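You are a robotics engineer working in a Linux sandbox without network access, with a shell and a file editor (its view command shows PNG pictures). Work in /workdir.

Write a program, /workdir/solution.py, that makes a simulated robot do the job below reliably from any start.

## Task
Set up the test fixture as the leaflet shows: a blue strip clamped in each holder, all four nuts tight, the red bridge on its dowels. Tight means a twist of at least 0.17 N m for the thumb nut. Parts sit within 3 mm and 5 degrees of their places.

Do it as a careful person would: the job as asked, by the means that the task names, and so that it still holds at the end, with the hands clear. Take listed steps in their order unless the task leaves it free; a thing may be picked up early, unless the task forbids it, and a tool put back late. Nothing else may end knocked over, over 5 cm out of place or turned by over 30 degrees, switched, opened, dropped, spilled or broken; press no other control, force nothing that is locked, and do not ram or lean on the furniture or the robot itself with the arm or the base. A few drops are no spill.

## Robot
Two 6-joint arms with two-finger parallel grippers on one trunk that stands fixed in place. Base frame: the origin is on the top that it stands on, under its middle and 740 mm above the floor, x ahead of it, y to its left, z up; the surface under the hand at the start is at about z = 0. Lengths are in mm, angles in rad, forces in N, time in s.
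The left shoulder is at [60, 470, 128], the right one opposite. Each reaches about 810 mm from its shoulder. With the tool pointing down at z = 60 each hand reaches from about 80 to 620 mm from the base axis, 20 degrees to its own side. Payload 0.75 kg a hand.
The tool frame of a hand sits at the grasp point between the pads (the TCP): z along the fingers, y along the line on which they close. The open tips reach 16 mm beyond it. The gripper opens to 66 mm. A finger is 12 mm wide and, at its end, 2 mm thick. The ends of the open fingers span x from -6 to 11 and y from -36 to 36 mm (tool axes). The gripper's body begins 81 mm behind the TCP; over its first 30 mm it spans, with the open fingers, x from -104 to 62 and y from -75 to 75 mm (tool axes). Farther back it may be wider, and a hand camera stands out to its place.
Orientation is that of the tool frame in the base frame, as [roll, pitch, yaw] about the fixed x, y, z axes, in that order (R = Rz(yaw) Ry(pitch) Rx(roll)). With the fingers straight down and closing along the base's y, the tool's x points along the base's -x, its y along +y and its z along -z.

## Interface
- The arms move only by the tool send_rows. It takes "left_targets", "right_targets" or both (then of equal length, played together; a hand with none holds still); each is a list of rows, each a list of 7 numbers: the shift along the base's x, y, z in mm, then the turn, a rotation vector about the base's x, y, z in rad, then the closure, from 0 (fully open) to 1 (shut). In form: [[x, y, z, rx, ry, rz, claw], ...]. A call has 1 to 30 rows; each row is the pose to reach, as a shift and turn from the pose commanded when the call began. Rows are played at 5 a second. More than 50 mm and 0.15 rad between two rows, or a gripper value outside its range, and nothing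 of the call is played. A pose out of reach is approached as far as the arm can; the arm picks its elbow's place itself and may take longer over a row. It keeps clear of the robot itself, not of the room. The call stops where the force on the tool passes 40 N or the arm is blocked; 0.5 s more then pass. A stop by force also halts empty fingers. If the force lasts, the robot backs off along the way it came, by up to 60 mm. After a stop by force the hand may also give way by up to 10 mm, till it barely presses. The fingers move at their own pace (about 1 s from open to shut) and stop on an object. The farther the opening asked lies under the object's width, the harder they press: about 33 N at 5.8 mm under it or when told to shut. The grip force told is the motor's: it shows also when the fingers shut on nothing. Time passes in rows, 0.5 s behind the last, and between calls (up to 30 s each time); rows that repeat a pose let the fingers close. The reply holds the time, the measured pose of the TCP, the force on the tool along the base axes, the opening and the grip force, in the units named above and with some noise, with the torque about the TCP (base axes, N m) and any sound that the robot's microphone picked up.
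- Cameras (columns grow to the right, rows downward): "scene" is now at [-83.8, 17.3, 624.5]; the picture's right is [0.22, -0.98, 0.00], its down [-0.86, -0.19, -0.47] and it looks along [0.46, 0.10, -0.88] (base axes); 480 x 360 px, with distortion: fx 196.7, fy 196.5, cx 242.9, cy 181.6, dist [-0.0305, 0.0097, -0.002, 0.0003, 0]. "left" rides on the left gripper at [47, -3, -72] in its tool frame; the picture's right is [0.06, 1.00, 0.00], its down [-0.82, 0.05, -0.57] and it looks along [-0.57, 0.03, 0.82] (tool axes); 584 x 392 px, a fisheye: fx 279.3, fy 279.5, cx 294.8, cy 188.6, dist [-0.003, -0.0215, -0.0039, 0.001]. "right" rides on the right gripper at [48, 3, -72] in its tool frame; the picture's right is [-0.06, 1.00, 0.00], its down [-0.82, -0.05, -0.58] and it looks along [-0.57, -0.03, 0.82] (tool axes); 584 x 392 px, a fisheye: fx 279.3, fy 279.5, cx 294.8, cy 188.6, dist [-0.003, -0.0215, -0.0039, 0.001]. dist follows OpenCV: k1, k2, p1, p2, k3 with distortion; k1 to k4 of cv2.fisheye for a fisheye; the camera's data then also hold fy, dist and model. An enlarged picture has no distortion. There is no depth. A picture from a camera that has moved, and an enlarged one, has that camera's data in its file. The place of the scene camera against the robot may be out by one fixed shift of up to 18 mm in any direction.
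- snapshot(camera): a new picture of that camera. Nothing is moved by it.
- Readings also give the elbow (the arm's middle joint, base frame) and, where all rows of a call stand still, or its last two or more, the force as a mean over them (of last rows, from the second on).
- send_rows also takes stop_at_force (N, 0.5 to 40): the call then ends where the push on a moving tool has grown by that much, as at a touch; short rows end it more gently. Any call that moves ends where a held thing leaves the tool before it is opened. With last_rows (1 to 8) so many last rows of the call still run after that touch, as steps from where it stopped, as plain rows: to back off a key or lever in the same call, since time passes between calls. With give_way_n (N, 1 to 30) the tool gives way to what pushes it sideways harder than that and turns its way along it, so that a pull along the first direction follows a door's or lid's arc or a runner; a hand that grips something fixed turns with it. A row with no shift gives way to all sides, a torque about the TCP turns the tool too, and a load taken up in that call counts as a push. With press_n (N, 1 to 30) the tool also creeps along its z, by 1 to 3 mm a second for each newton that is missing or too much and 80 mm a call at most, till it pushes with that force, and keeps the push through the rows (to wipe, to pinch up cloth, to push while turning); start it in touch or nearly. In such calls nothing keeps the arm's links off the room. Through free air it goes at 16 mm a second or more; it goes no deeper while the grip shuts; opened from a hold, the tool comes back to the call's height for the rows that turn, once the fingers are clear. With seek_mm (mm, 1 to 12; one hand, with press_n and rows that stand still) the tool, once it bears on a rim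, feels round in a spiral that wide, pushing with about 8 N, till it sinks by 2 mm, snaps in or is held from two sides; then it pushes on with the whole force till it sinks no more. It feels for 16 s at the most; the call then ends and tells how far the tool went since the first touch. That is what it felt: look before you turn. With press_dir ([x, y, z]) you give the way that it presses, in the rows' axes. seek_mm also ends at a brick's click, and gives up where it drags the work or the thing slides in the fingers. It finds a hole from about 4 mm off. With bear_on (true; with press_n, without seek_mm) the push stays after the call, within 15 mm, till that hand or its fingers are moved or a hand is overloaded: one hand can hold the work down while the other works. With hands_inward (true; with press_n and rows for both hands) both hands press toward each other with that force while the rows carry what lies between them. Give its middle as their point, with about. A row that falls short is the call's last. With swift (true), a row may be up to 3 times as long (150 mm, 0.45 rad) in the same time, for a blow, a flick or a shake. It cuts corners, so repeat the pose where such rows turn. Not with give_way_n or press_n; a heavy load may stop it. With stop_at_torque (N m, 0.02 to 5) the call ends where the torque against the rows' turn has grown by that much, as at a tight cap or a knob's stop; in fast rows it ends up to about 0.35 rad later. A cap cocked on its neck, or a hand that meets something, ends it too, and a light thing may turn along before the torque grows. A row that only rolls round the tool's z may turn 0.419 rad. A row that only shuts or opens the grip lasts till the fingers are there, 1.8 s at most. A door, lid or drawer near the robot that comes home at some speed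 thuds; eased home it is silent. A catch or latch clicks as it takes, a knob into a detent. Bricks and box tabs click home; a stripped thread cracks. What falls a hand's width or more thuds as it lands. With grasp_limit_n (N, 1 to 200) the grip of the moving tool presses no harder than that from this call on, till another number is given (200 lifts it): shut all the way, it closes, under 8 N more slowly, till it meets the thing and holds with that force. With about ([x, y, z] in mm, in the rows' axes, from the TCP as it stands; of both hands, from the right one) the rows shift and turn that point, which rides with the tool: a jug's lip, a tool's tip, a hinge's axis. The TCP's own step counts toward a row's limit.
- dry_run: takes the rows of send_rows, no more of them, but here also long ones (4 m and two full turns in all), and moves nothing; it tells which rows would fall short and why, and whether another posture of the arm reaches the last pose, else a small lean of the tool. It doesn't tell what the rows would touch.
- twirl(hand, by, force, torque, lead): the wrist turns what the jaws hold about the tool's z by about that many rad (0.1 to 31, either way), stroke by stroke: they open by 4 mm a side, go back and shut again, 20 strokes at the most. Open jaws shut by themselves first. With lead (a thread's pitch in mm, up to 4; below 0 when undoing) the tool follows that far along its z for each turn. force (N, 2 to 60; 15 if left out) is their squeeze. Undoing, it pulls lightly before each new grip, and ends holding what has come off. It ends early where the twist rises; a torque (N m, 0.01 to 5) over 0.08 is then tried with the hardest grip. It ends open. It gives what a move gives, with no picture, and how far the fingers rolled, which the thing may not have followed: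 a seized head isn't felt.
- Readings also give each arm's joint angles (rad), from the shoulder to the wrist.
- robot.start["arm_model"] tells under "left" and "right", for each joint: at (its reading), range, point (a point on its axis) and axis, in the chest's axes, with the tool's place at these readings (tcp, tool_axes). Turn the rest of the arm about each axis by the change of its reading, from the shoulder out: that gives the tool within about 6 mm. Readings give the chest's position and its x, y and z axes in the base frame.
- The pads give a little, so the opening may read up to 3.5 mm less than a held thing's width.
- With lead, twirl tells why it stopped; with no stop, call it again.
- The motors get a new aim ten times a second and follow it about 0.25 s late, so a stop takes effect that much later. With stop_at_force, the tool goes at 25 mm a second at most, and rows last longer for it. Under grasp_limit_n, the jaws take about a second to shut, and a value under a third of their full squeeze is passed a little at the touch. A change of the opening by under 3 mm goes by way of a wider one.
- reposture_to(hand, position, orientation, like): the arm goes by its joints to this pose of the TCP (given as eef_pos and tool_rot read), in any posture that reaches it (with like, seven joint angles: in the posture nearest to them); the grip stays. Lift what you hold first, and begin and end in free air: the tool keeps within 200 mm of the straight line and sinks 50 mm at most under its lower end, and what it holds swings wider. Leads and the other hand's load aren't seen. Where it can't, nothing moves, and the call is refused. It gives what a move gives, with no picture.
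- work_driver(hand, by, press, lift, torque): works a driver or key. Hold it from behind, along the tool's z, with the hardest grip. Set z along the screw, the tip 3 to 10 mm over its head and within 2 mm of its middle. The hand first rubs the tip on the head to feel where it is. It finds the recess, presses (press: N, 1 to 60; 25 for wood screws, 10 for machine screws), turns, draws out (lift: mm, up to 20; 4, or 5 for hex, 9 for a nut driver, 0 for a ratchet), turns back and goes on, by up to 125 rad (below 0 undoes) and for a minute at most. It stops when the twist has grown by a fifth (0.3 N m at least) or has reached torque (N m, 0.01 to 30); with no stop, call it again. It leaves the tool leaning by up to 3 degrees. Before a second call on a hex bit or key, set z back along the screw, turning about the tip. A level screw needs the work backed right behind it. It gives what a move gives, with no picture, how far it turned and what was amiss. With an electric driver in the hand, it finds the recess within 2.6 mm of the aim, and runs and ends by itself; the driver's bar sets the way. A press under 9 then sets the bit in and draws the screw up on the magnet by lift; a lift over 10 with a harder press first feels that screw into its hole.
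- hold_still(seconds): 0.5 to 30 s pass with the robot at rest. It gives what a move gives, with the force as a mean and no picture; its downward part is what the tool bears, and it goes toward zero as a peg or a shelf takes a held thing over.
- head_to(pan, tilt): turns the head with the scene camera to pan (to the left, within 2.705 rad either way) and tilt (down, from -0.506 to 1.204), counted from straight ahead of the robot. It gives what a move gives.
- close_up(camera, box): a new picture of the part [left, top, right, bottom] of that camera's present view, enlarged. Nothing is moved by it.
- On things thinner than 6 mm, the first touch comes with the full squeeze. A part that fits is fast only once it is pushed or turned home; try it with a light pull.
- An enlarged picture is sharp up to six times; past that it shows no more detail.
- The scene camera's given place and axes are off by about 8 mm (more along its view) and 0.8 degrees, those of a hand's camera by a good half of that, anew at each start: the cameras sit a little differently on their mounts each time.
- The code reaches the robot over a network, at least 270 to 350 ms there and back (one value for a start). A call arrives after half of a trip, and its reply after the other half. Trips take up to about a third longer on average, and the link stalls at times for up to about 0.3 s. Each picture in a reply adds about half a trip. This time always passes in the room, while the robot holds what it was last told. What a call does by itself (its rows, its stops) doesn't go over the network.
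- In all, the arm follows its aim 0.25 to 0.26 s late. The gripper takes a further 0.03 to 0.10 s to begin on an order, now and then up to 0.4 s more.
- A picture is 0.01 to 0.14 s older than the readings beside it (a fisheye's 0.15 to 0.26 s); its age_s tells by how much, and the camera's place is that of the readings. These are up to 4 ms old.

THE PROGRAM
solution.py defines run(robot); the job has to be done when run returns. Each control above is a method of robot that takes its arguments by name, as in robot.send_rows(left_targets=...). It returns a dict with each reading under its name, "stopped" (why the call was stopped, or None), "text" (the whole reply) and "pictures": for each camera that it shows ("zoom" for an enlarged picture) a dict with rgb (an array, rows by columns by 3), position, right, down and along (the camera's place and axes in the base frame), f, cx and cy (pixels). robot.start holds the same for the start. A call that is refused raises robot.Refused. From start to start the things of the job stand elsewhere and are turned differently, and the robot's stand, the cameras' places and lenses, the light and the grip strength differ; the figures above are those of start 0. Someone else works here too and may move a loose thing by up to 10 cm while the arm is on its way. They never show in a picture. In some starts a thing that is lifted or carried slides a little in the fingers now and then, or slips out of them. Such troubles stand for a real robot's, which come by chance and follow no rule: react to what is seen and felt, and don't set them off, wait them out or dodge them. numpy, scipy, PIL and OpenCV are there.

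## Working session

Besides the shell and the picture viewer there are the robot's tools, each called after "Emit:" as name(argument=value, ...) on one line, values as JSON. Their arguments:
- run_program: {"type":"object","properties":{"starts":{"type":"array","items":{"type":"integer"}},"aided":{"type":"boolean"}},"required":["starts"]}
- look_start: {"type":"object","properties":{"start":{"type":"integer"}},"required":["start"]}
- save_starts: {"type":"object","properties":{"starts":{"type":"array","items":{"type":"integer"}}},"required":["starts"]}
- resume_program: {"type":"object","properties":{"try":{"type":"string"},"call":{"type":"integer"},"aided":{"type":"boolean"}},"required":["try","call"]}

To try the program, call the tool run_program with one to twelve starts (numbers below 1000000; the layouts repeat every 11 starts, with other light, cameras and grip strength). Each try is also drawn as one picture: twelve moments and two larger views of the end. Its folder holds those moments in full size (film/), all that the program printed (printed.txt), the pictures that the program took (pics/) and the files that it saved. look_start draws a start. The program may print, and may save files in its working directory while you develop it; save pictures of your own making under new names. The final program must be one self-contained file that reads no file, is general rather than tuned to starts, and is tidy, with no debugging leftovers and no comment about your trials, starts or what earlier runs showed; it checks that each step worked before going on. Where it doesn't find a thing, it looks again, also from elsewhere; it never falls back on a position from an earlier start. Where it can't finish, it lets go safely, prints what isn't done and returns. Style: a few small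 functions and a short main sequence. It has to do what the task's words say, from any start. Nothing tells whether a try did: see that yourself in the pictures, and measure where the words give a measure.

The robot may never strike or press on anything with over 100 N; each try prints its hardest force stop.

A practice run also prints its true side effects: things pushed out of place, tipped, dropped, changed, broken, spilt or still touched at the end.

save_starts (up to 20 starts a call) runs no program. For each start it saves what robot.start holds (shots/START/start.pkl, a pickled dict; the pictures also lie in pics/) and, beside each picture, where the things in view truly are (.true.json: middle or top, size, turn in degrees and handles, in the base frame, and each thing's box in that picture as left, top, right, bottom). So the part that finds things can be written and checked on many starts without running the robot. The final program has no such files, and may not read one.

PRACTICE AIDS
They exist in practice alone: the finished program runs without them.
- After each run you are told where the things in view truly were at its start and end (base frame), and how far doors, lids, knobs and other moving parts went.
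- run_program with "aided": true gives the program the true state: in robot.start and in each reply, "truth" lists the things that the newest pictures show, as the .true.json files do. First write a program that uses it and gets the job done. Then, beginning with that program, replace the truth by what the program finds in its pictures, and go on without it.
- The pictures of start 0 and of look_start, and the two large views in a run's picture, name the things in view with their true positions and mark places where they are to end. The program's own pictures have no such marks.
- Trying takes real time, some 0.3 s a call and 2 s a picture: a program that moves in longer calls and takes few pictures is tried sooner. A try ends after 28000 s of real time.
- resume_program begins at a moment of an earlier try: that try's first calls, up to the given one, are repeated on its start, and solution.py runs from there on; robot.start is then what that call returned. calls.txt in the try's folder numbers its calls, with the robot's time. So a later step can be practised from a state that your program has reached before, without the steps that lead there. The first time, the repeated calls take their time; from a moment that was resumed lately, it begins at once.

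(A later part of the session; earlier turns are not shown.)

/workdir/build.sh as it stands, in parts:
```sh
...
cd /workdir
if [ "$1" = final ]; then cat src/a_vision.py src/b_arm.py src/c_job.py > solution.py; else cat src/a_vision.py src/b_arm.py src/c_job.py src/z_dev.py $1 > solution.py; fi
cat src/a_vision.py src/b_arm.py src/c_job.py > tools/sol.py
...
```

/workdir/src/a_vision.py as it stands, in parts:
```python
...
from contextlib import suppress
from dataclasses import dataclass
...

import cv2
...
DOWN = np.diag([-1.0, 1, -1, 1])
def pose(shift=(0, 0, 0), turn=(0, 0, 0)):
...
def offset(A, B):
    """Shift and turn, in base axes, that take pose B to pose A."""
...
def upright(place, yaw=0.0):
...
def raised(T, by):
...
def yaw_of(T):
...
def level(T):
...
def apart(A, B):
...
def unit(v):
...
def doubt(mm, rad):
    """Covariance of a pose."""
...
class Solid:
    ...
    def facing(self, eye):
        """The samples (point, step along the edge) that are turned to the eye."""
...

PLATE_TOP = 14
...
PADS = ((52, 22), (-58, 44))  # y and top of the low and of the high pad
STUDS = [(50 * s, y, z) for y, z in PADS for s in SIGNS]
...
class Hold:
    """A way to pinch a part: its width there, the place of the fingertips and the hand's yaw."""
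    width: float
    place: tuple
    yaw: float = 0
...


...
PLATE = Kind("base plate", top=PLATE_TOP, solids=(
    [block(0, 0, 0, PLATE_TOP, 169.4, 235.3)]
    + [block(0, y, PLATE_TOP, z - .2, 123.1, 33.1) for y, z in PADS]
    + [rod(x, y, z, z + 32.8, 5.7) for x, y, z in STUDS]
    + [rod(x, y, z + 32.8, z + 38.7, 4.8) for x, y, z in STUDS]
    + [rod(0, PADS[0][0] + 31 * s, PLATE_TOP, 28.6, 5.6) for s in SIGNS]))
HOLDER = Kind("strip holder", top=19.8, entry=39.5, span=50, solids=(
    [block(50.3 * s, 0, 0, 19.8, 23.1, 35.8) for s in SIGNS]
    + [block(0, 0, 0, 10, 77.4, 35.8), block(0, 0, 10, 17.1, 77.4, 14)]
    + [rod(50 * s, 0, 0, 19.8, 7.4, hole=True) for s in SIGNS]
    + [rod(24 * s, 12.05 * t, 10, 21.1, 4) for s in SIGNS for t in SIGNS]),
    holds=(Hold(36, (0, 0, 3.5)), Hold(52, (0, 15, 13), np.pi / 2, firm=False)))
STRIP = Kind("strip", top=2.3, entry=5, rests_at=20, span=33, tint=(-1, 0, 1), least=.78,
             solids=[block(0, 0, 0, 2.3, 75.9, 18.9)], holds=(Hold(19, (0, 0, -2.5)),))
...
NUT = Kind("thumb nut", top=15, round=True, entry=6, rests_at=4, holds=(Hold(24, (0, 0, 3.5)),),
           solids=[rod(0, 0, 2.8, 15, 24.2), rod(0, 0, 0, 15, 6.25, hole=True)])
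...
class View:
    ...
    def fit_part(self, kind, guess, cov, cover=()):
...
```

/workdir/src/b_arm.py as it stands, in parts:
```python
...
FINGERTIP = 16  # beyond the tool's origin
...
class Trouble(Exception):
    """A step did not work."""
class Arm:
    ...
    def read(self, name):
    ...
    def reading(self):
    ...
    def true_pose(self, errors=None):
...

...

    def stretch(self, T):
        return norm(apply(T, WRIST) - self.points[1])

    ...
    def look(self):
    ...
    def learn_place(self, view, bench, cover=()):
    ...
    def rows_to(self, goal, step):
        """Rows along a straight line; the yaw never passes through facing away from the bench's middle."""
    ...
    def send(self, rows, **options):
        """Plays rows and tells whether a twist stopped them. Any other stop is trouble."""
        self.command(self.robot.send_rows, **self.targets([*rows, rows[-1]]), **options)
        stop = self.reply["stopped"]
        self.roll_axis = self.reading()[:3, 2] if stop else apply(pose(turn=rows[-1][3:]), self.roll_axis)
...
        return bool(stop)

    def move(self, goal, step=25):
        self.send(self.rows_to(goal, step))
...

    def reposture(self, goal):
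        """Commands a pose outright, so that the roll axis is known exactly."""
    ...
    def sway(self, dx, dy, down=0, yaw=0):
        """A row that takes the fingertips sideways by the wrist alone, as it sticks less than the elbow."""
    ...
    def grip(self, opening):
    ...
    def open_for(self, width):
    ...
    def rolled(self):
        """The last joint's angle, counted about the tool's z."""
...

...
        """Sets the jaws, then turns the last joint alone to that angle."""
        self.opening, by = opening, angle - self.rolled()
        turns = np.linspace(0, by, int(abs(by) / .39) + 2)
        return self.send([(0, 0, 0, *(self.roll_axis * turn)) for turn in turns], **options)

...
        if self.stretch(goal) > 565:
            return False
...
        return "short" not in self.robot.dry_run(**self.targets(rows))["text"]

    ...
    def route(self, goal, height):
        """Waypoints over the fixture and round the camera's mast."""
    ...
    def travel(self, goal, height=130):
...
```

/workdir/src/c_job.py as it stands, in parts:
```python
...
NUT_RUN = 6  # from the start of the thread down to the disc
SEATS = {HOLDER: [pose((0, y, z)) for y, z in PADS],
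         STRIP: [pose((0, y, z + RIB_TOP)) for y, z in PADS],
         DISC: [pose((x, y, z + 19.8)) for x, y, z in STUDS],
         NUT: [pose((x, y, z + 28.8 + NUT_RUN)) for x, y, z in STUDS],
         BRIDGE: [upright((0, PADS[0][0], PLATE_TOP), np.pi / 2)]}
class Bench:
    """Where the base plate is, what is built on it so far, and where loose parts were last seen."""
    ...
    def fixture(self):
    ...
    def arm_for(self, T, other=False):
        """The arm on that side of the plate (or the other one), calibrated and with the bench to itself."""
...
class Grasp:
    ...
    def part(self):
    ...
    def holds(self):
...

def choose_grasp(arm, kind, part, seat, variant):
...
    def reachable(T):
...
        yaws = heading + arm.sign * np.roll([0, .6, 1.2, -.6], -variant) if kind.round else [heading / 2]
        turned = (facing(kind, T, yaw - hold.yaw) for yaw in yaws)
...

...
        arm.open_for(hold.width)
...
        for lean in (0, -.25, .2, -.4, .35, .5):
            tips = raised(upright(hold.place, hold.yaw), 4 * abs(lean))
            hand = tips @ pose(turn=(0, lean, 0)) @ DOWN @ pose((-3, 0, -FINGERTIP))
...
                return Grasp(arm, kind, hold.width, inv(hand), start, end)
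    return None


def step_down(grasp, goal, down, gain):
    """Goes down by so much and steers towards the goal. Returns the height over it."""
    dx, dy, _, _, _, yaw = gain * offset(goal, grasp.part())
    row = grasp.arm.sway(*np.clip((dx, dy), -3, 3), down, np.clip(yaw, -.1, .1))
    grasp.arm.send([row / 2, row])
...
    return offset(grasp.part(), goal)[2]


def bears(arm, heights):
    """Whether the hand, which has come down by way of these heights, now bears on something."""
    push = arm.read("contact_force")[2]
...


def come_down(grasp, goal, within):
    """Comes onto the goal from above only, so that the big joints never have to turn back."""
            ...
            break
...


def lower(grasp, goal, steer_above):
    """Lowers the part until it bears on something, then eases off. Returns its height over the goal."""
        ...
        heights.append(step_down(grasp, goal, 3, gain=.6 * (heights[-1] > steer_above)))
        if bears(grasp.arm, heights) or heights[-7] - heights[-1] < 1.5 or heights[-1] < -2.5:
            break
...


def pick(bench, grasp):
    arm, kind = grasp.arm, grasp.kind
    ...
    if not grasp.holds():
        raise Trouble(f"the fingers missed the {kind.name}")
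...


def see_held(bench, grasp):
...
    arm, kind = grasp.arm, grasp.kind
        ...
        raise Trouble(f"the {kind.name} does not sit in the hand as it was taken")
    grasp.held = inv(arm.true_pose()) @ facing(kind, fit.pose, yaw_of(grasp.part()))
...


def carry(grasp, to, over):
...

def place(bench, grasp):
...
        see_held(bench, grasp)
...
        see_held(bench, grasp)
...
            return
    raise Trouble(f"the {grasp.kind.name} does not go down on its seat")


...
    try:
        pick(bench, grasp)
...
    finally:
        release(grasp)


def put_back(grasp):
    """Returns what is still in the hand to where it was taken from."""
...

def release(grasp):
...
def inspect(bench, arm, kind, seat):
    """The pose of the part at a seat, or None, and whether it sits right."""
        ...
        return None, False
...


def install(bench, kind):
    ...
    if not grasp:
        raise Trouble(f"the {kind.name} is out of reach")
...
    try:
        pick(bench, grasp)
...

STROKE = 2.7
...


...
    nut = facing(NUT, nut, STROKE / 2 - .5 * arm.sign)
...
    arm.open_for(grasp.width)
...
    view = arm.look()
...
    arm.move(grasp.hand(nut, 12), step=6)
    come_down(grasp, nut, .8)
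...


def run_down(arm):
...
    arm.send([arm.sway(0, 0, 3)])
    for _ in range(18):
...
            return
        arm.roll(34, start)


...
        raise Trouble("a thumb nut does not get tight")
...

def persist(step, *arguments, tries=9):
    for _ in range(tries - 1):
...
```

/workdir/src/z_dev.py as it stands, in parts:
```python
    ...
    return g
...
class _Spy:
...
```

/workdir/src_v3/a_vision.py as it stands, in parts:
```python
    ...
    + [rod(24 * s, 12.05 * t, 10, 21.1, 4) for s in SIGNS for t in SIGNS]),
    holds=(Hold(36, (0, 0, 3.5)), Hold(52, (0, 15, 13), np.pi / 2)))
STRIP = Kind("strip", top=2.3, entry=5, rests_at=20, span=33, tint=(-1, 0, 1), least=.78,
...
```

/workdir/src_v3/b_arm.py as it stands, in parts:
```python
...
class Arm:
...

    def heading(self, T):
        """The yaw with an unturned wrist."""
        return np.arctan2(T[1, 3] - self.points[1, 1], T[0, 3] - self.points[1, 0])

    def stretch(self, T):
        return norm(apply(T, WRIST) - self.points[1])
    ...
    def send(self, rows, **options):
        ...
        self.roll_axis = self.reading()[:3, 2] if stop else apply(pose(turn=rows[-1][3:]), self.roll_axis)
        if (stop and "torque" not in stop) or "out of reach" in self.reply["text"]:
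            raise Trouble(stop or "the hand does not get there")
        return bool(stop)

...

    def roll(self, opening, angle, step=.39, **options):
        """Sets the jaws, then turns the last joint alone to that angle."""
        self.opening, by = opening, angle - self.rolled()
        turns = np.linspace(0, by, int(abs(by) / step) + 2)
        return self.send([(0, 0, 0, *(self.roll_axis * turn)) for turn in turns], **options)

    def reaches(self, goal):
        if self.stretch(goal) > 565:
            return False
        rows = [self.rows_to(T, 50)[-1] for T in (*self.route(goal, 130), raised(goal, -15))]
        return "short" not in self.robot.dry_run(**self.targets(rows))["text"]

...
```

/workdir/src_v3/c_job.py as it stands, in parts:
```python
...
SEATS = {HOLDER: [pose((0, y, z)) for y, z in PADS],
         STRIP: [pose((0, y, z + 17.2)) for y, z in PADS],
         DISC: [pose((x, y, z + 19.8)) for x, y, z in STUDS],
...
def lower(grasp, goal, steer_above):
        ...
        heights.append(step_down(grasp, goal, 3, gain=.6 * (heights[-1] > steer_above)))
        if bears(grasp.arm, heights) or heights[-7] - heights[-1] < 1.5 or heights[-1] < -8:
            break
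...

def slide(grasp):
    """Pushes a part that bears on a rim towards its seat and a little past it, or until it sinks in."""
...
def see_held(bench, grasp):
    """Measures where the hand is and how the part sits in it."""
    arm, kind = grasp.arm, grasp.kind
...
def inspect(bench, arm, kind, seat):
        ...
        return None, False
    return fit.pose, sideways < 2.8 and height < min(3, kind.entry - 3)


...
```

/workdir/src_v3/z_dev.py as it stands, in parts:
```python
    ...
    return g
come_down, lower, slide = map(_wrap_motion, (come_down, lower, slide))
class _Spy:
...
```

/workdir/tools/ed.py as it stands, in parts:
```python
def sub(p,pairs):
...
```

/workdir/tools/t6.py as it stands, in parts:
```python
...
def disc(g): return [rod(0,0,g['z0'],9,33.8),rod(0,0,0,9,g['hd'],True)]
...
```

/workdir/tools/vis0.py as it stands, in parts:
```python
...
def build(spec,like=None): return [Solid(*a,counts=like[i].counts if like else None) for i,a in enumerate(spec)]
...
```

```bash
cd /workdir && cp -r src src_v3 && cat tools/ed.py && PYTHONPATH=tools python3 - <<'E'
from ed import *
sub('src/a_vision.py', [
('''    place: tuple
    yaw: float = 0
''','''    place: tuple
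    yaw: float = 0
    firm: bool = True  # else it only serves to drag the part into the open
'''),
('Hold(52, (0, 15, 13), np.pi / 2)))','Hold(52, (0, 15, 13), np.pi / 2, firm=False)))'),
('''PLATE_TOP = 14
''','''PLATE_TOP = 14
RIB_TOP = 17.2  # of a holder, where the strip lies
'''),
])
sub('src/b_arm.py', [
('''    def stretch(self, T):
''','''    def outward(self, T):
        """The level direction away from the shoulder."""
        return unit((T[:3, 3] - self.points[1]) * (1, 1, 0))

    def stretch(self, T):
'''),
('''    def heading(self, T):
        """The yaw with an unturned wrist."""
        return np.arctan2(T[1, 3] - self.points[1, 1], T[0, 3] - self.points[1, 0])

''',''),
('''        if (stop and "torque" not in stop) or "out of reach" in self.reply["text"]:
            raise Trouble(stop or "the hand does not get there")
''','''        if stop and "torque" not in stop:
            raise Trouble(stop)
'''),
('''        self.send(self.rows_to(goal, step))
''','''        self.send(self.rows_to(goal, step))
        if "out of reach" in self.reply["text"] and norm(offset(goal, self.true_pose())[:3]) > 20:
            raise Trouble("the hand does not get there")
'''),
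('''    def reaches(self, goal):
        if self.stretch(goal) > 565:
            return False
        rows = [self.rows_to(T, 50)[-1] for T in (*self.route(goal, 130), raised(goal, -15))]
''','''    def reaches(self, goal, margin):
        """Whether the hand can go down to the goal, with that margin towards the shoulder."""
        if self.stretch(goal) > 565:
            return False
        nearer = pose(-margin * self.outward(goal)) @ goal
        path = *self.route(goal, 130), raised(goal, -15), raised(nearer, -15), raised(nearer, 100)
        rows = [self.rows_to(T, 50)[-1] for T in path]
'''),
])
sub('src/c_job.py', [
('pose((0, y, z + 17.2))','pose((0, y, z + RIB_TOP))'),
])
s=open('src/c_job.py').read()
def cut(s,a,b,new):
    i=s.index(a); j=s.index(b,i); return s[:i]+new+s[j:]
s=cut(s,'def choose_grasp','def come_down','''def choose_grasp(arm, kind, part, seat, variant):
    """The least leaning grasp that the arm can take both where the part lies and where it is to go, if any."""
    def reachable(T):
        heading = np.arctan2(*arm.outward(T)[1::-1])
        yaws = heading + arm.sign * np.roll([0, .6, 1.2, -.6], -variant) if kind.round else [heading / 2]
        turned = (facing(kind, T, yaw - hold.yaw) for yaw in yaws)
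        return next((P for P in turned if arm.reaches(P @ hand, margin)), None)

    for margin, hold in product((12, 0), kind.holds):
        arm.open_for(hold.width)
        goal = seat if hold.firm else pose(60 * arm.outward(part)) @ level(part)
        for lean in (0, -.25, .2, -.4, .35, .5):
            tips = raised(upright(hold.place, hold.yaw), 4 * abs(lean))
            hand = tips @ pose(turn=(0, lean, 0)) @ DOWN @ pose((-3, 0, -FINGERTIP))
            if (end := reachable(goal)) is not None and (start := reachable(level(part))) is not None:
                return Grasp(arm, kind, hold.width, inv(hand), start, end)
    return None


def step_down(grasp, goal, down, gain):
    """Goes down by so much and steers towards the goal. Returns the height over it."""
    dx, dy, _, _, _, yaw = gain * offset(goal, grasp.part())
    row = grasp.arm.sway(*np.clip((dx, dy), -3, 3), down, np.clip(yaw, -.1, .1))
    grasp.arm.send([row / 2, row])
    if grasp.arm.opening == 0 and not grasp.holds():
        raise Trouble(f"the {grasp.kind.name} has slipped")
    return offset(grasp.part(), goal)[2]


def bears(arm, heights):
    """Whether the hand, which has come down by way of these heights, now bears on something."""
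    push = arm.read("contact_force")[2]
    return push > 18 or (push > 8 and (heights[-1] < 5.5 or heights[-3] - heights[-1] < 1))


''')
s=s.replace('or heights[-1] < -8:','or heights[-1] < -2.5:')
s=cut(s,'def slide(','def pick(','')
s=s.replace('''        raise Trouble(f"the fingers missed the {kind.name}")
''','''        raise Trouble(f"the fingers missed the {kind.name}")
    arm.send([arm.sway(*8 * arm.outward(part)[:2], down=-8)])  # a rising arm drifts towards its shoulder
''')
s=s.replace('''    """Measures where the hand is and how the part sits in it."""''','''    """Measures where the hand is, how the part sits in it and, for a strip, where its holder has settled."""''')
s=s.replace('''    grasp.held = inv(arm.true_pose()) @ facing(kind, fit.pose, yaw_of(grasp.part()))
''','''    grasp.held = inv(arm.true_pose()) @ facing(kind, fit.pose, yaw_of(grasp.part()))
    if kind is STRIP:
        play, cover = doubt((1, 1, .1), (.001, .001, .015)), [(kind.solids, fit.pose), (PLATE.solids, bench.plate)]
        grasp.seat = raised(view.fit_part(HOLDER, raised(grasp.seat, -RIB_TOP), play, cover).pose, RIB_TOP)
''')
s=cut(s,'def place(','def put_back(','''def place(bench, grasp):
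    """Lowers the part onto its seat. If it comes down on a rim, it is lifted and aimed anew."""
    entry = grasp.kind.entry
    for _ in range(5):
        carry(grasp, grasp.seat, entry + 30)
        see_held(bench, grasp)
        grasp.arm.move(grasp.hand(grasp.seat, entry + 14), step=6)
        come_down(grasp, raised(grasp.seat, entry + 6), 1.5)
        see_held(bench, grasp)
        come_down(grasp, raised(grasp.seat, entry + 2), .6)
        if lower(grasp, grasp.seat, entry - 3) < entry / 2:
            return
    raise Trouble(f"the {grasp.kind.name} does not go down on its seat")


def shift(bench, grasp):
    """Moves a part a short way over the bench, so that it can then be taken properly."""
    try:
        pick(bench, grasp)
        grasp.arm.move(grasp.hand(grasp.seat, 20), step=6)
        lower(grasp, grasp.seat, np.inf)
    finally:
        release(grasp)


''')
s=s.replace('''    return fit.pose, sideways < 2.8 and height < min(3, kind.entry - 3)
''','''    slope = 2 * kind.span * abs(fit.pose[2, 0])
    return fit.pose, sideways < 2.8 and height < 3 and slope < kind.entry / 4
''')
s=s.replace('''        raise Trouble(f"the {kind.name} is out of reach")
''','''        raise Trouble(f"the {kind.name} is out of reach")
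    if apart(grasp.seat, seat) > 1:
        shift(bench, grasp)
        raise Trouble(f"the {kind.name} cannot be taken as it lies")
''')
s=cut(s,'STROKE = 2.7','def persist(','''STROKE = 2.7
TWIST = .24, .36  # N m as read, with the wrist's friction: what counts as tight, and what is aimed for


def straddle(bench, arm, nut, ahead, tips):
    """Brings the open fingers round a nut, which then lies `ahead` along the tool's x and `tips` below the tips."""
    nut = facing(NUT, nut, STROKE / 2 - .5 * arm.sign)
    grasp = Grasp(arm, NUT, NUT.holds[0].width, inv(pose((ahead, 0, tips + FINGERTIP)) @ DOWN), nut, nut)
    arm.open_for(grasp.width)
    arm.travel(grasp.hand(nut, 78))
    arm.reposture(grasp.hand(nut, 73))
    arm.move(grasp.hand(nut, 28), step=10)
    view = arm.look()
    arm.learn_place(view, bench, [(NUT.solids, nut)])
    fit = view.fit_part(NUT, nut, doubt((.5, .5, 4), .01), bench.fixture())
    if fit.score < NUT.least:
        raise Trouble("a thumb nut is not on its stud")
    nut = raised(nut, offset(fit.pose, nut)[2])
    arm.move(grasp.hand(nut, 12), step=6)
    come_down(grasp, nut, .8)
    return grasp


def run_down(arm):
    """Spins a nut stroke by stroke until it meets its disc."""
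    start = arm.rolled()
    arm.send([arm.sway(0, 0, 3)])
    for _ in range(18):
        if arm.roll(0, start + STROKE, stop_at_torque=.13):
            return
        arm.roll(34, start)


def wring(arm):
    """Turns a nut on in small steps, until the twist is reached or the fingers begin to roll off."""
    start, twists = arm.reading(), [0, 0]
    while len(twists) < 18 and np.mean(twists[-2:]) < TWIST[1] and apart(arm.reading(), start) < 7:
        arm.send([(0, 0, 0, *.12 * arm.roll_axis)] * 2)
        twists.append(-arm.read("wrist_torque") @ arm.roll_axis)
    if np.convolve(twists, [.5, .5]).max() < TWIST[0]:
        raise Trouble("a thumb nut does not get tight")


def tighten(bench, stud):
    nut = bench.plate @ stud
    arm, tight = bench.arm_for(nut), raised(nut, -NUT_RUN)
    bench.built[NUT] = [T for T in bench.built[NUT] if apart(T, nut) > 1]
    for turn, ahead, tips in ((run_down, 0, 6.5), (wring, 3, 3.5)):
        grasp = straddle(bench, arm, raised(nut, -NUT_RUN / 2), ahead, tips)
        try:
            arm.grip(0)
            turn(arm)
        finally:
            release(grasp)
    if not inspect(bench, arm, NUT, tight)[1]:
        raise Trouble("a thumb nut is not down on its disc")
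    bench.built[NUT].append(tight)


''')
s=s.replace('tries=7','tries=9')
open('src/c_job.py','w').write(s)
sub('src/a_vision.py',[('from dataclasses import dataclass\n','from dataclasses import dataclass\nfrom itertools import product\n')])
sub('src/b_arm.py',[('def roll(self, opening, angle, step=.39, **options):','def roll(self, opening, angle, **options):'),('int(abs(by) / step) + 2','int(abs(by) / .39) + 2')])
sub('src/z_dev.py',[('come_down, lower, slide = map(_wrap_motion, (come_down, lower, slide))','come_down, lower = map(_wrap_motion, (come_down, lower))')])
E
cat > tools/resume.py <<'E'
"""resume.py run n 'python body using bench' : builds a solution.py that goes on from a logged state"""
import pickle, sys, base64, subprocess, zlib
run, n, body = sys.argv[1], int(sys.argv[2]), sys.argv[3]
if body.endswith('.py'): body = open(body).read()
D = pickle.load(open(f'runs/{run}/log.pkl', 'rb'))
state = [e for e in D['log'] if e['call'] == 'state' and e['n'] <= n][-1]['state']
last = [e for e in D['log'] if 'reply' in e and e['n'] <= n and 'left_eef_pos' in e['reply'] and e['call'] not in ('close_up','dry_run')][-1]['reply']
last = {k: v for k, v in last.items() if k != 'pictures'}
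start = dict(D['start']); sc = dict(start['pictures']['scene']); sc['rgb'] = sc['rgb'] * 0; start['pictures'] = {'scene': sc}
blob = base64.b64encode(zlib.compress(pickle.dumps((state, last, start)))).decode()
open('/tmp/res.py', 'w').write(f'''
import base64 as _b, zlib as _z
def _run(robot):
    state, last, robot.start = _pk.loads(_z.decompress(_b.b64decode("{blob}")))
    bench = Bench(robot)
    bench.camera, bench.plate, bench.missed = state["camera"], state["plate"], state["missed"]
    for k in SEATS: bench.built[k], bench.loose[k] = state["built"][k.name], []
    for a, s in zip(bench.arms, state["arms"]):
        vars(a).update(s); a.reply = last
        if a.side == state["at_work"]: bench.at_work = a
''' + ''.join('    ' + l + '\n' for l in body.split('\n')))
subprocess.run(['./build.sh', '/tmp/res.py'])
E
./build.sh && grep -n "=====" runs/014_start30/printed.txt | tail -12; grep -n "roll_axis\|heading" src/*.py | head -20
```

```text
def sub(p,pairs):
    s=open(p).read()
    for a,b in pairs:
        assert s.count(a)==1,(p,a,s.count(a))
        s=s.replace(a,b)
    open(p,'w').write(s)
def between(p,a,b):
    s=open(p).read(); i=s.index(a)
    return s[i:s.index(b,i)] if b else s[i:]
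488:===== #328 t564 install clamp disc
551:===== #373 t638 install thumb nut
582:===== #392 t664 install thumb nut
631:===== #423 t713 install thumb nut
701:===== #476 t803 install thumb nut
759:===== #512 t861 install thumb nut
824:===== #560 t944 install thumb nut
887:===== #602 t1010 install thumb nut
909:===== #618 t1034 install thumb nut
974:===== #664 t1110 install thumb nut
1043:===== #718 t1201 install thumb nut
1112:===== #769 t1283 install thumb nut
src/b_arm.py:26:        self.roll_axis = self.reading()[:3, 2]  # as commanded, that is without the sag
src/b_arm.py:140:        self.roll_axis = self.reading()[:3, 2] if stop else apply(pose(turn=rows[-1][3:]), self.roll_axis)
src/b_arm.py:156:        self.roll_axis = aim[:3, 2]
src/b_arm.py:179:        return self.send([(0, 0, 0, *(self.roll_axis * turn)) for turn in turns], **options)
src/c_job.py:166:        heading = np.arctan2(*arm.outward(T)[1::-1])
src/c_job.py:167:        yaws = heading + arm.sign * np.roll([0, .6, 1.2, -.6], -variant) if kind.round else [heading / 2]
src/c_job.py:373:        arm.send([(0, 0, 0, *.12 * arm.roll_axis)] * 2)
src/c_job.py:374:        twists.append(-arm.read("wrist_torque") @ arm.roll_axis)
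src/z_dev.py:33:                arms=[{k: getattr(a, k) for k in ("opening", "roll_axis", "given_mount", "calibrated", "errors")} | dict(cov=a.cov.copy()) for a in b.arms])
```

```bash
cd /workdir && cat tools/mock.py | head -70; timeout 500 python3 tools/mock.py 2>&1 | tail -15
```

```text
"""Smoke test of the control flow with an ideal robot and faked vision; injects random failures."""
import sys, pickle, numpy as np, importlib
sys.path[:0]=['/workdir/tools','/workdir']
S=importlib.import_module(sys.argv[1] if len(sys.argv)>1 else 'sol')
from scipy.spatial.transform import Rotation as R
start=pickle.load(open('/workdir/shots/0/start.pkl','rb'))
class Robot:
    class Refused(Exception): pass
    def __init__(s,p,seed):
        s.start=start; s.r=dict(start); s.n=0; s.p=p; s.rng=np.random.default_rng(seed); s.turns=0
        s.k={h:S.Arm(s,h) for h in('left','right')}
        s.T={h:s.k[h].reading() for h in s.k}
    def put(s,h,T):
        a=s.k[h]; q=np.array(s.r[h+'_joint angles'])[S.JOINTS]
        for _ in range(8):
            now,J=a.chain(q); d=np.linalg.solve(J,S.offset(T,now)); q=q+d*.3/max(.3,abs(d).max())
        s.T[h]=T; s.r=dict(s.r,stopped=None,text='')
        s.r[h+'_joint angles']=np.insert(q,2,0); s.r[h+'_eef_pos']=T[:3,3]; s.r[h+'_tool_rot']=R.from_matrix(T[:3,:3]).as_euler('xyz')
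    def send_rows(s,**k):
        s.n+=1; h='left' if 'left_targets' in k else 'right'; rows=np.array(k[h+'_targets']); assert 1<=len(rows)<=30 and rows.shape[1]==7
        T0=s.T[h]
        for r in rows:
            T=S.pose(turn=r[3:6])@T0; T[:3,3]=T0[:3,3]+r[:3]
            d=S.offset(T,s.T[h]); assert np.linalg.norm(d[:3])<=50 and np.linalg.norm(d[3:])<=(.15 if np.linalg.norm(d[:3])>1e-6 else .419),d
            s.put(h,T)
        f=sys._getframe(); names=[]; g=None; goal=None
        while f:
            names.append(f.f_code.co_name); g=g or f.f_locals.get('grasp')
            if f.f_code.co_name=='lower': goal=f.f_locals['goal']
            f=f.f_back
        s.r[h+'_finger_gap']=(1-rows[-1,6])*66 or (g.width if g else 0)
        s.r[h+'_contact_force']=[0,0,20 if goal is not None and (g.part()-goal)[2,3]<(3 if s.rng.random()>20*s.p else 9) else 0]
        if 'stop_at_torque' in k:
            s.turns+=1
            if s.turns%8 in(6,7): s.r['stopped']='the torque grew'
        if s.rng.random()<s.p: s.r['stopped']='force'
        if s.rng.random()<s.p/3: raise s.Refused('no')
        return s.r
    def reposture_to(s,hand,position,orientation,like):
        s.put(hand,S.pose(position,R.from_euler('xyz',orientation).as_rotvec())); return s.r
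    def dry_run(s,**k): return dict(text='short' if s.rng.random()<20*s.p else 'ok')
    def close_up(s,camera,box):
        p=dict(start['pictures'][camera]); p['rgb']=p['rgb'][:40,:40]
        return dict(pictures=dict(zoom=p))
for p,seed in [(0,0)]+[(.004,k) for k in range(4)]+[(.02,1)]:
    rob=Robot(p,seed)
    S.View.fit=lambda self,bodies,guess,cov,cover=(),tint=None: S.Fit(guess,cov,float(rob.rng.random()>10*p),300)
    def cands(self,kind,middle,half,count=6):
        if kind is S.PLATE: return [S.upright((130,50,0))]
        if half<150: return [S.upright(middle)]
        return [S.upright((150,y,middle[2])) for y in (250,300,-150,-200)[:len(S.SEATS[kind])] if rob.rng.random()>150*p*(p<.01)]
    S.View.candidates=cands
    S.run(rob); print('p',p,'calls',rob.n)
Stopped: a thumb nut does not get tight. Not done: tighten a thumb nut, tighten a thumb nut, tighten a thumb nut, tighten a thumb nut, fit a bridge
p 0 calls 724
Stopped: a thumb nut does not get tight. Not done: tighten a thumb nut, tighten a thumb nut, tighten a thumb nut, tighten a thumb nut, fit a bridge
p 0.004 calls 675
Stopped: a thumb nut is not on its stud. Not done: tighten a thumb nut, tighten a thumb nut, tighten a thumb nut, tighten a thumb nut, fit a bridge
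p 0.004 calls 692
Stopped: force. Not done: tighten a thumb nut, tighten a thumb nut, tighten a thumb nut, tighten a thumb nut, fit a bridge
p 0.004 calls 713
Stopped: a thumb nut does not get tight. Not done: tighten a thumb nut, tighten a thumb nut, tighten a thumb nut, tighten a thumb nut, fit a bridge
p 0.004 calls 733
Stopped: a thumb nut is not on its stud. Not done: tighten a thumb nut, tighten a thumb nut, tighten a thumb nut, tighten a thumb nut, fit a bridge
p 0.02 calls 1056
```

```bash
cd /workdir && PYTHONPATH=tools python3 - <<'E'
from ed import *
sub('tools/mock.py',[("        if 'stop_at_torque' in k:","        s.r[h+'_wrist_torque']=[0,0,.4*('wring' in names)]\n        if 'stop_at_torque' in k:")])
E
timeout 500 python3 tools/mock.py 2>&1 | cut -c1-100 | tail -15; for r in 011 012 013; do echo $r; grep "^  #" runs/${r}_start6/printed.txt | sed -e 's/  */ /g' | cut -c1-130 | tail -5; done; tail -12 runs/013_start6/printed.txt | cut -c1-200
```

```text
p 0 calls 471
p 0.004 calls 543
p 0.004 calls 553
p 0.004 calls 558
p 0.004 calls 716
Stopped: a thumb nut is not on its stud. Not done: tighten a thumb nut, tighten a thumb nut, tighten
p 0.02 calls 1026
011
012
013
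plain x [-0.02 -0.5  -0.12 -0.77 -0.87 -1.37 -1.07 -0.55  0.18  0.48 -0.02  0.01 -0.92 -0.78] 
   y [-0.9  -0.25 -0.2  -0.75  0.09 -0.38 -1.17 -0.93 -0.84 -0.76 -0.43 -1.29 -1.84 -0.74] 
   z [  0.   -1.4  -1.5  -3.8  -3.8  -5.4  -5.8  -8.   -8.4 -10.7 -10.9 -12.4 -12.6 -15.4] sd of steps [0.49 0.6 ]
alt3 x [ 0.1   0.05  0.33  0.53 -0.01  0.56 -0.07  0.65  0.41 -0.07  0.21  0.21  0.38  0.72] 
   y [-0.91 -0.46 -0.2  -0.64 -1.11 -0.9  -1.06 -0.74 -0.63 -0.78 -1.3  -1.59 -0.96 -1.36] 
   z [ -2.1   -3.5   -3.7   -6.2   -5.9   -8.5   -8.5  -10.2  -10.1  -12.39 -14.   -15.2  -15.7  -17.  ] sd of steps [0.42 0.35]
spin3 x [-1.41 -0.27 -1.18 -1.41 -0.77 -0.84 -0.28 -1.19 -1.31 -0.94 -0.26 -1.07 -0.73 -1.42] 
   y [-0.24 -0.51 -0.12 -0.03 -1.34 -1.21 -0.03 -0.15 -0.16 -0.44 -0.55 -1.39 -0.41 -1.24] 
   z [ -2.4   -6.9   -6.69  -8.89  -8.9  -11.3  -11.9  -13.89 -14.19 -16.29 -17.1  -19.19 -18.89 -22.2 ] sd of steps [0.59 0.69]
spin2 x [0.56 0.08 0.43 0.73 0.43 0.76 0.89 0.43 0.85 0.45 0.63 0.98 0.37 0.51] 
   y [ 0.04 -0.33 -0.9  -0.38 -1.58 -1.01 -1.34 -0.83 -1.89 -0.89 -1.71 -1.05 -1.38 -1.48] 
   z [ -0.3   -3.9   -3.3   -6.6   -5.7  -10.2   -9.7  -12.4  -12.2  -14.09 -14.7  -17.7  -17.4  -20.5 ] sd of steps [0.35 0.71]
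```

```bash
cd /workdir && cat exp/e3.py | head -30; grep -v '^ *$' runs/012_start6/printed.txt | tail -22 | cut -c1-150
```

```text
import numpy as np
np.set_printoptions(precision=3, suppress=True, linewidth=200)
def run(robot):
    def send(row,tag,**k):
        r=robot.send_rows(right_targets=[[*map(float,row),1]]*4,**k)
        print(tag,r['right_eef_pos'],'F',r['right_contact_force'],'T',r['right_wrist_torque'],np.array(r['right_joint angles'])[[0,1,3,4,5,6]],r['stopped'] or '')
    def sway(dx,dy):
        tilt=np.array([dy,-dx,0])/216
        return np.r_[np.cross(tilt,[0,0,-200]),tilt]
    send(np.zeros(6),'grip')
    for d in (3,3,3,-9): send(sway(0,d),f'sway y {d}')
    for d in (3,3,3,-9): send(sway(d,0),f'sway x {d}')
    for d in (5,5,-10): send(np.r_[d,0,0,0,0,0],f'shift x {d}')
    for d in (5,5,-10): send(np.r_[0,d,0,0,0,0],f'shift y {d}')
grip [75.6, -5.5, 98.5] F [0.1, -5.6, 2.9] T [0.25, -0.02, 0.0] [ 1.529  0.405  1.443  0.021  1.278 -0.298] 
sway y 3 [75.7, -5.5, 98.5] F [0.9, -4.6, 7.0] T [-0.3, -0.21, 0.03] [ 1.527  0.405  1.443  0.023  1.278 -0.3  ] 
sway y 3 [75.7, -5.5, 98.5] F [0.2, -12.7, 7.4] T [-0.17, 0.03, -0.02] [ 1.527  0.405  1.443  0.023  1.278 -0.3  ] 
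sway y 3 [75.6, -5.0, 98.1] F [0.5, -7.8, 14.0] T [-0.55, 0.01, -0.01] [ 1.527  0.403  1.449  0.023  1.267 -0.297] 
sway y -9 [75.5, -5.0, 98.1] F [0.3, -1.0, 2.7] T [0.17, 0.06, 0.01] [ 1.527  0.401  1.449  0.024  1.267 -0.295] 
sway x 3 [75.5, -5.0, 98.1] F [-0.9, -2.1, 2.2] T [0.19, 0.33, -0.05] [ 1.529  0.403  1.449  0.021  1.267 -0.293] 
sway x 3 [75.3, -5.1, 98.0] F [-0.9, -2.5, 2.4] T [0.16, 0.4, -0.07] [ 1.536  0.403  1.449  0.007  1.269 -0.284] 
sway x 3 [75.3, -5.4, 97.7] F [-1.6, -9.1, -0.5] T [0.27, 0.29, -0.03] [ 1.541  0.403  1.449 -0.007  1.269 -0.281] 
sway x -9 [75.6, -5.3, 97.7] F [0.2, -8.6, -0.9] T [0.32, -0.25, 0.09] [ 1.531  0.405  1.447  0.017  1.272 -0.295] 
shift x 5 [75.7, -5.3, 97.7] F [-0.8, -2.0, 2.5] T [0.19, -0.26, 0.0] [ 1.529  0.405  1.447  0.021  1.272 -0.298] 
shift x 5 [75.7, -5.4, 97.7] F [-2.7, -9.5, 0.3] T [0.34, -0.2, -0.04] [ 1.527  0.405  1.445  0.026  1.272 -0.309] 
shift x -10 [75.7, -5.3, 97.7] F [0.4, 1.2, 3.9] T [-0.01, 0.14, 0.03] [ 1.527  0.405  1.445  0.024  1.274 -0.298] 
shift y 5 [75.7, -5.1, 97.6] F [0.7, -18.1, 2.2] T [0.29, 0.05, 0.0] [ 1.527  0.414  1.431  0.024  1.29  -0.297] 
shift y 5 [75.7, -4.9, 97.4] F [-0.4, -26.3, 7.0] T [0.19, 0.01, -0.01] [ 1.527  0.428  1.412  0.024  1.316 -0.295] 
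shift y -10 [75.6, -5.1, 97.5] F [0.9, 9.9, 8.0] T [-0.37, 0.07, -0.02] [ 1.527  0.41   1.44   0.023  1.281 -0.295] 
```

```bash
cd /workdir && grep -v '^ *$' runs/011_start6/printed.txt | tail -14 | cut -c1-150; grep -h "roll.*torque" runs/014_start2[27]/printed.txt | sed -e 's/  */ /g' | cut -c1-210 | head -4
```

```text
turn t969.2 cmd 2.70 at 1.157 tq -0.23 [72.6, -8.0, 93.0] F [-1.7, -7.9, 0.8] gap 22.9 stopped in row 5 (right hand): the torque grew by the amount as
back t973.0 cmd 0.00 at -0.021 tq -0.01 [75.9, -6.2, 93.2] F [0.6, 5.6, 1.1] gap 23.2 
turn t974.5 cmd 0.70 at 0.064 tq -0.14 [76.2, -7.0, 93.2] F [-0.9, -8.0, -0.7] gap 23.1 stopped in row 4 (right hand): the torque grew by the amount a
back t978.1 cmd 0.00 at -0.023 tq 0.01 [76.2, -6.9, 93.2] F [0.4, 4.9, 2.4] gap 23.3 
turn t979.8 cmd 0.70 at 0.115 tq -0.11 [76.2, -7.8, 93.3] F [-0.2, -7.8, 0.9] gap 23.3 stopped in row 4 (right hand): the torque grew by the amount as
back t983.6 cmd 0.00 at -0.016 tq 0.05 [75.9, -7.0, 93.4] F [0.0, 5.3, 2.9] gap 23.3 
undo t985.0 cmd -0.05 at -0.039 tq -0.22 [76.0, -6.9, 93.4] F [-1.2, 3.5, 0.9] gap 23.3 
undo t986.5 cmd -0.10 at -0.081 tq -0.28 [76.0, -6.9, 93.4] F [-0.4, 3.8, 1.5] gap 23.4 
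undo t988.0 cmd -0.15 at -0.128 tq -0.3 [76.1, -6.9, 93.4] F [0.0, 3.9, 0.1] gap 23.4 
undo t989.4 cmd -0.20 at -0.187 tq -0.26 [76.2, -6.9, 93.4] F [-0.3, 4.3, 2.1] gap 23.4 
undo t990.9 cmd -0.25 at -0.245 tq -0.2 [76.3, -6.9, 93.4] F [-0.4, 2.8, 1.9] gap 23.4 
undo t992.3 cmd -0.30 at -0.294 tq -0.19 [76.4, -6.8, 93.4] F [-0.7, 3.7, 2.3] gap 23.4 
undo t993.8 cmd -0.35 at -0.346 tq -0.13 [76.4, -6.8, 93.4] F [0.3, 4.3, 1.0] gap 23.4 
undo t995.2 cmd -0.40 at -0.404 tq -0.09 [76.5, -6.9, 93.2] F [-0.1, 11.1, 4.1] gap 23.4 
 #547 t941 roll l [0. 0. 0.] -> [176.1 109.7 71.1] [ 0.7 1.2 -25.4] F [-0.9, 0.7, 4.7] -0.32 gap 23.1 stopped in row 6 (left hand): the torque grew by the amount asked; the commanded pose is now the measured on
 #549 t945 roll l [0. 0. 0.] -> [180.4 108.8 72.3] [ 0.6 -1.9 47.3] F [0.4, -1.3, 1.5] -0.17 gap 23.2 stopped in row 4 (left hand): the torque grew by the amount asked; the commanded pose is now the measured on
 #592 t1055 roll l [0. 0. 0.] -> [ 81.2 107.5 71.8] [ 0.4 -0.1 -1.3] F [-0.5, 0.8, 0.4] -0.25 gap 23.7 stopped in row 4 (left hand): the torque grew by the amount asked; the commanded pose is now the measured o
 #594 t1060 roll l [0. 0. 0.] -> [ 81.4 108.6 71.9] [ 0.5 -0.4 22.8] F [0.6, 0.6, -0.1] -0.16 gap 23.4 stopped in row 8 (left hand): the torque grew by the amount asked; the commanded pose is now the measured o
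```

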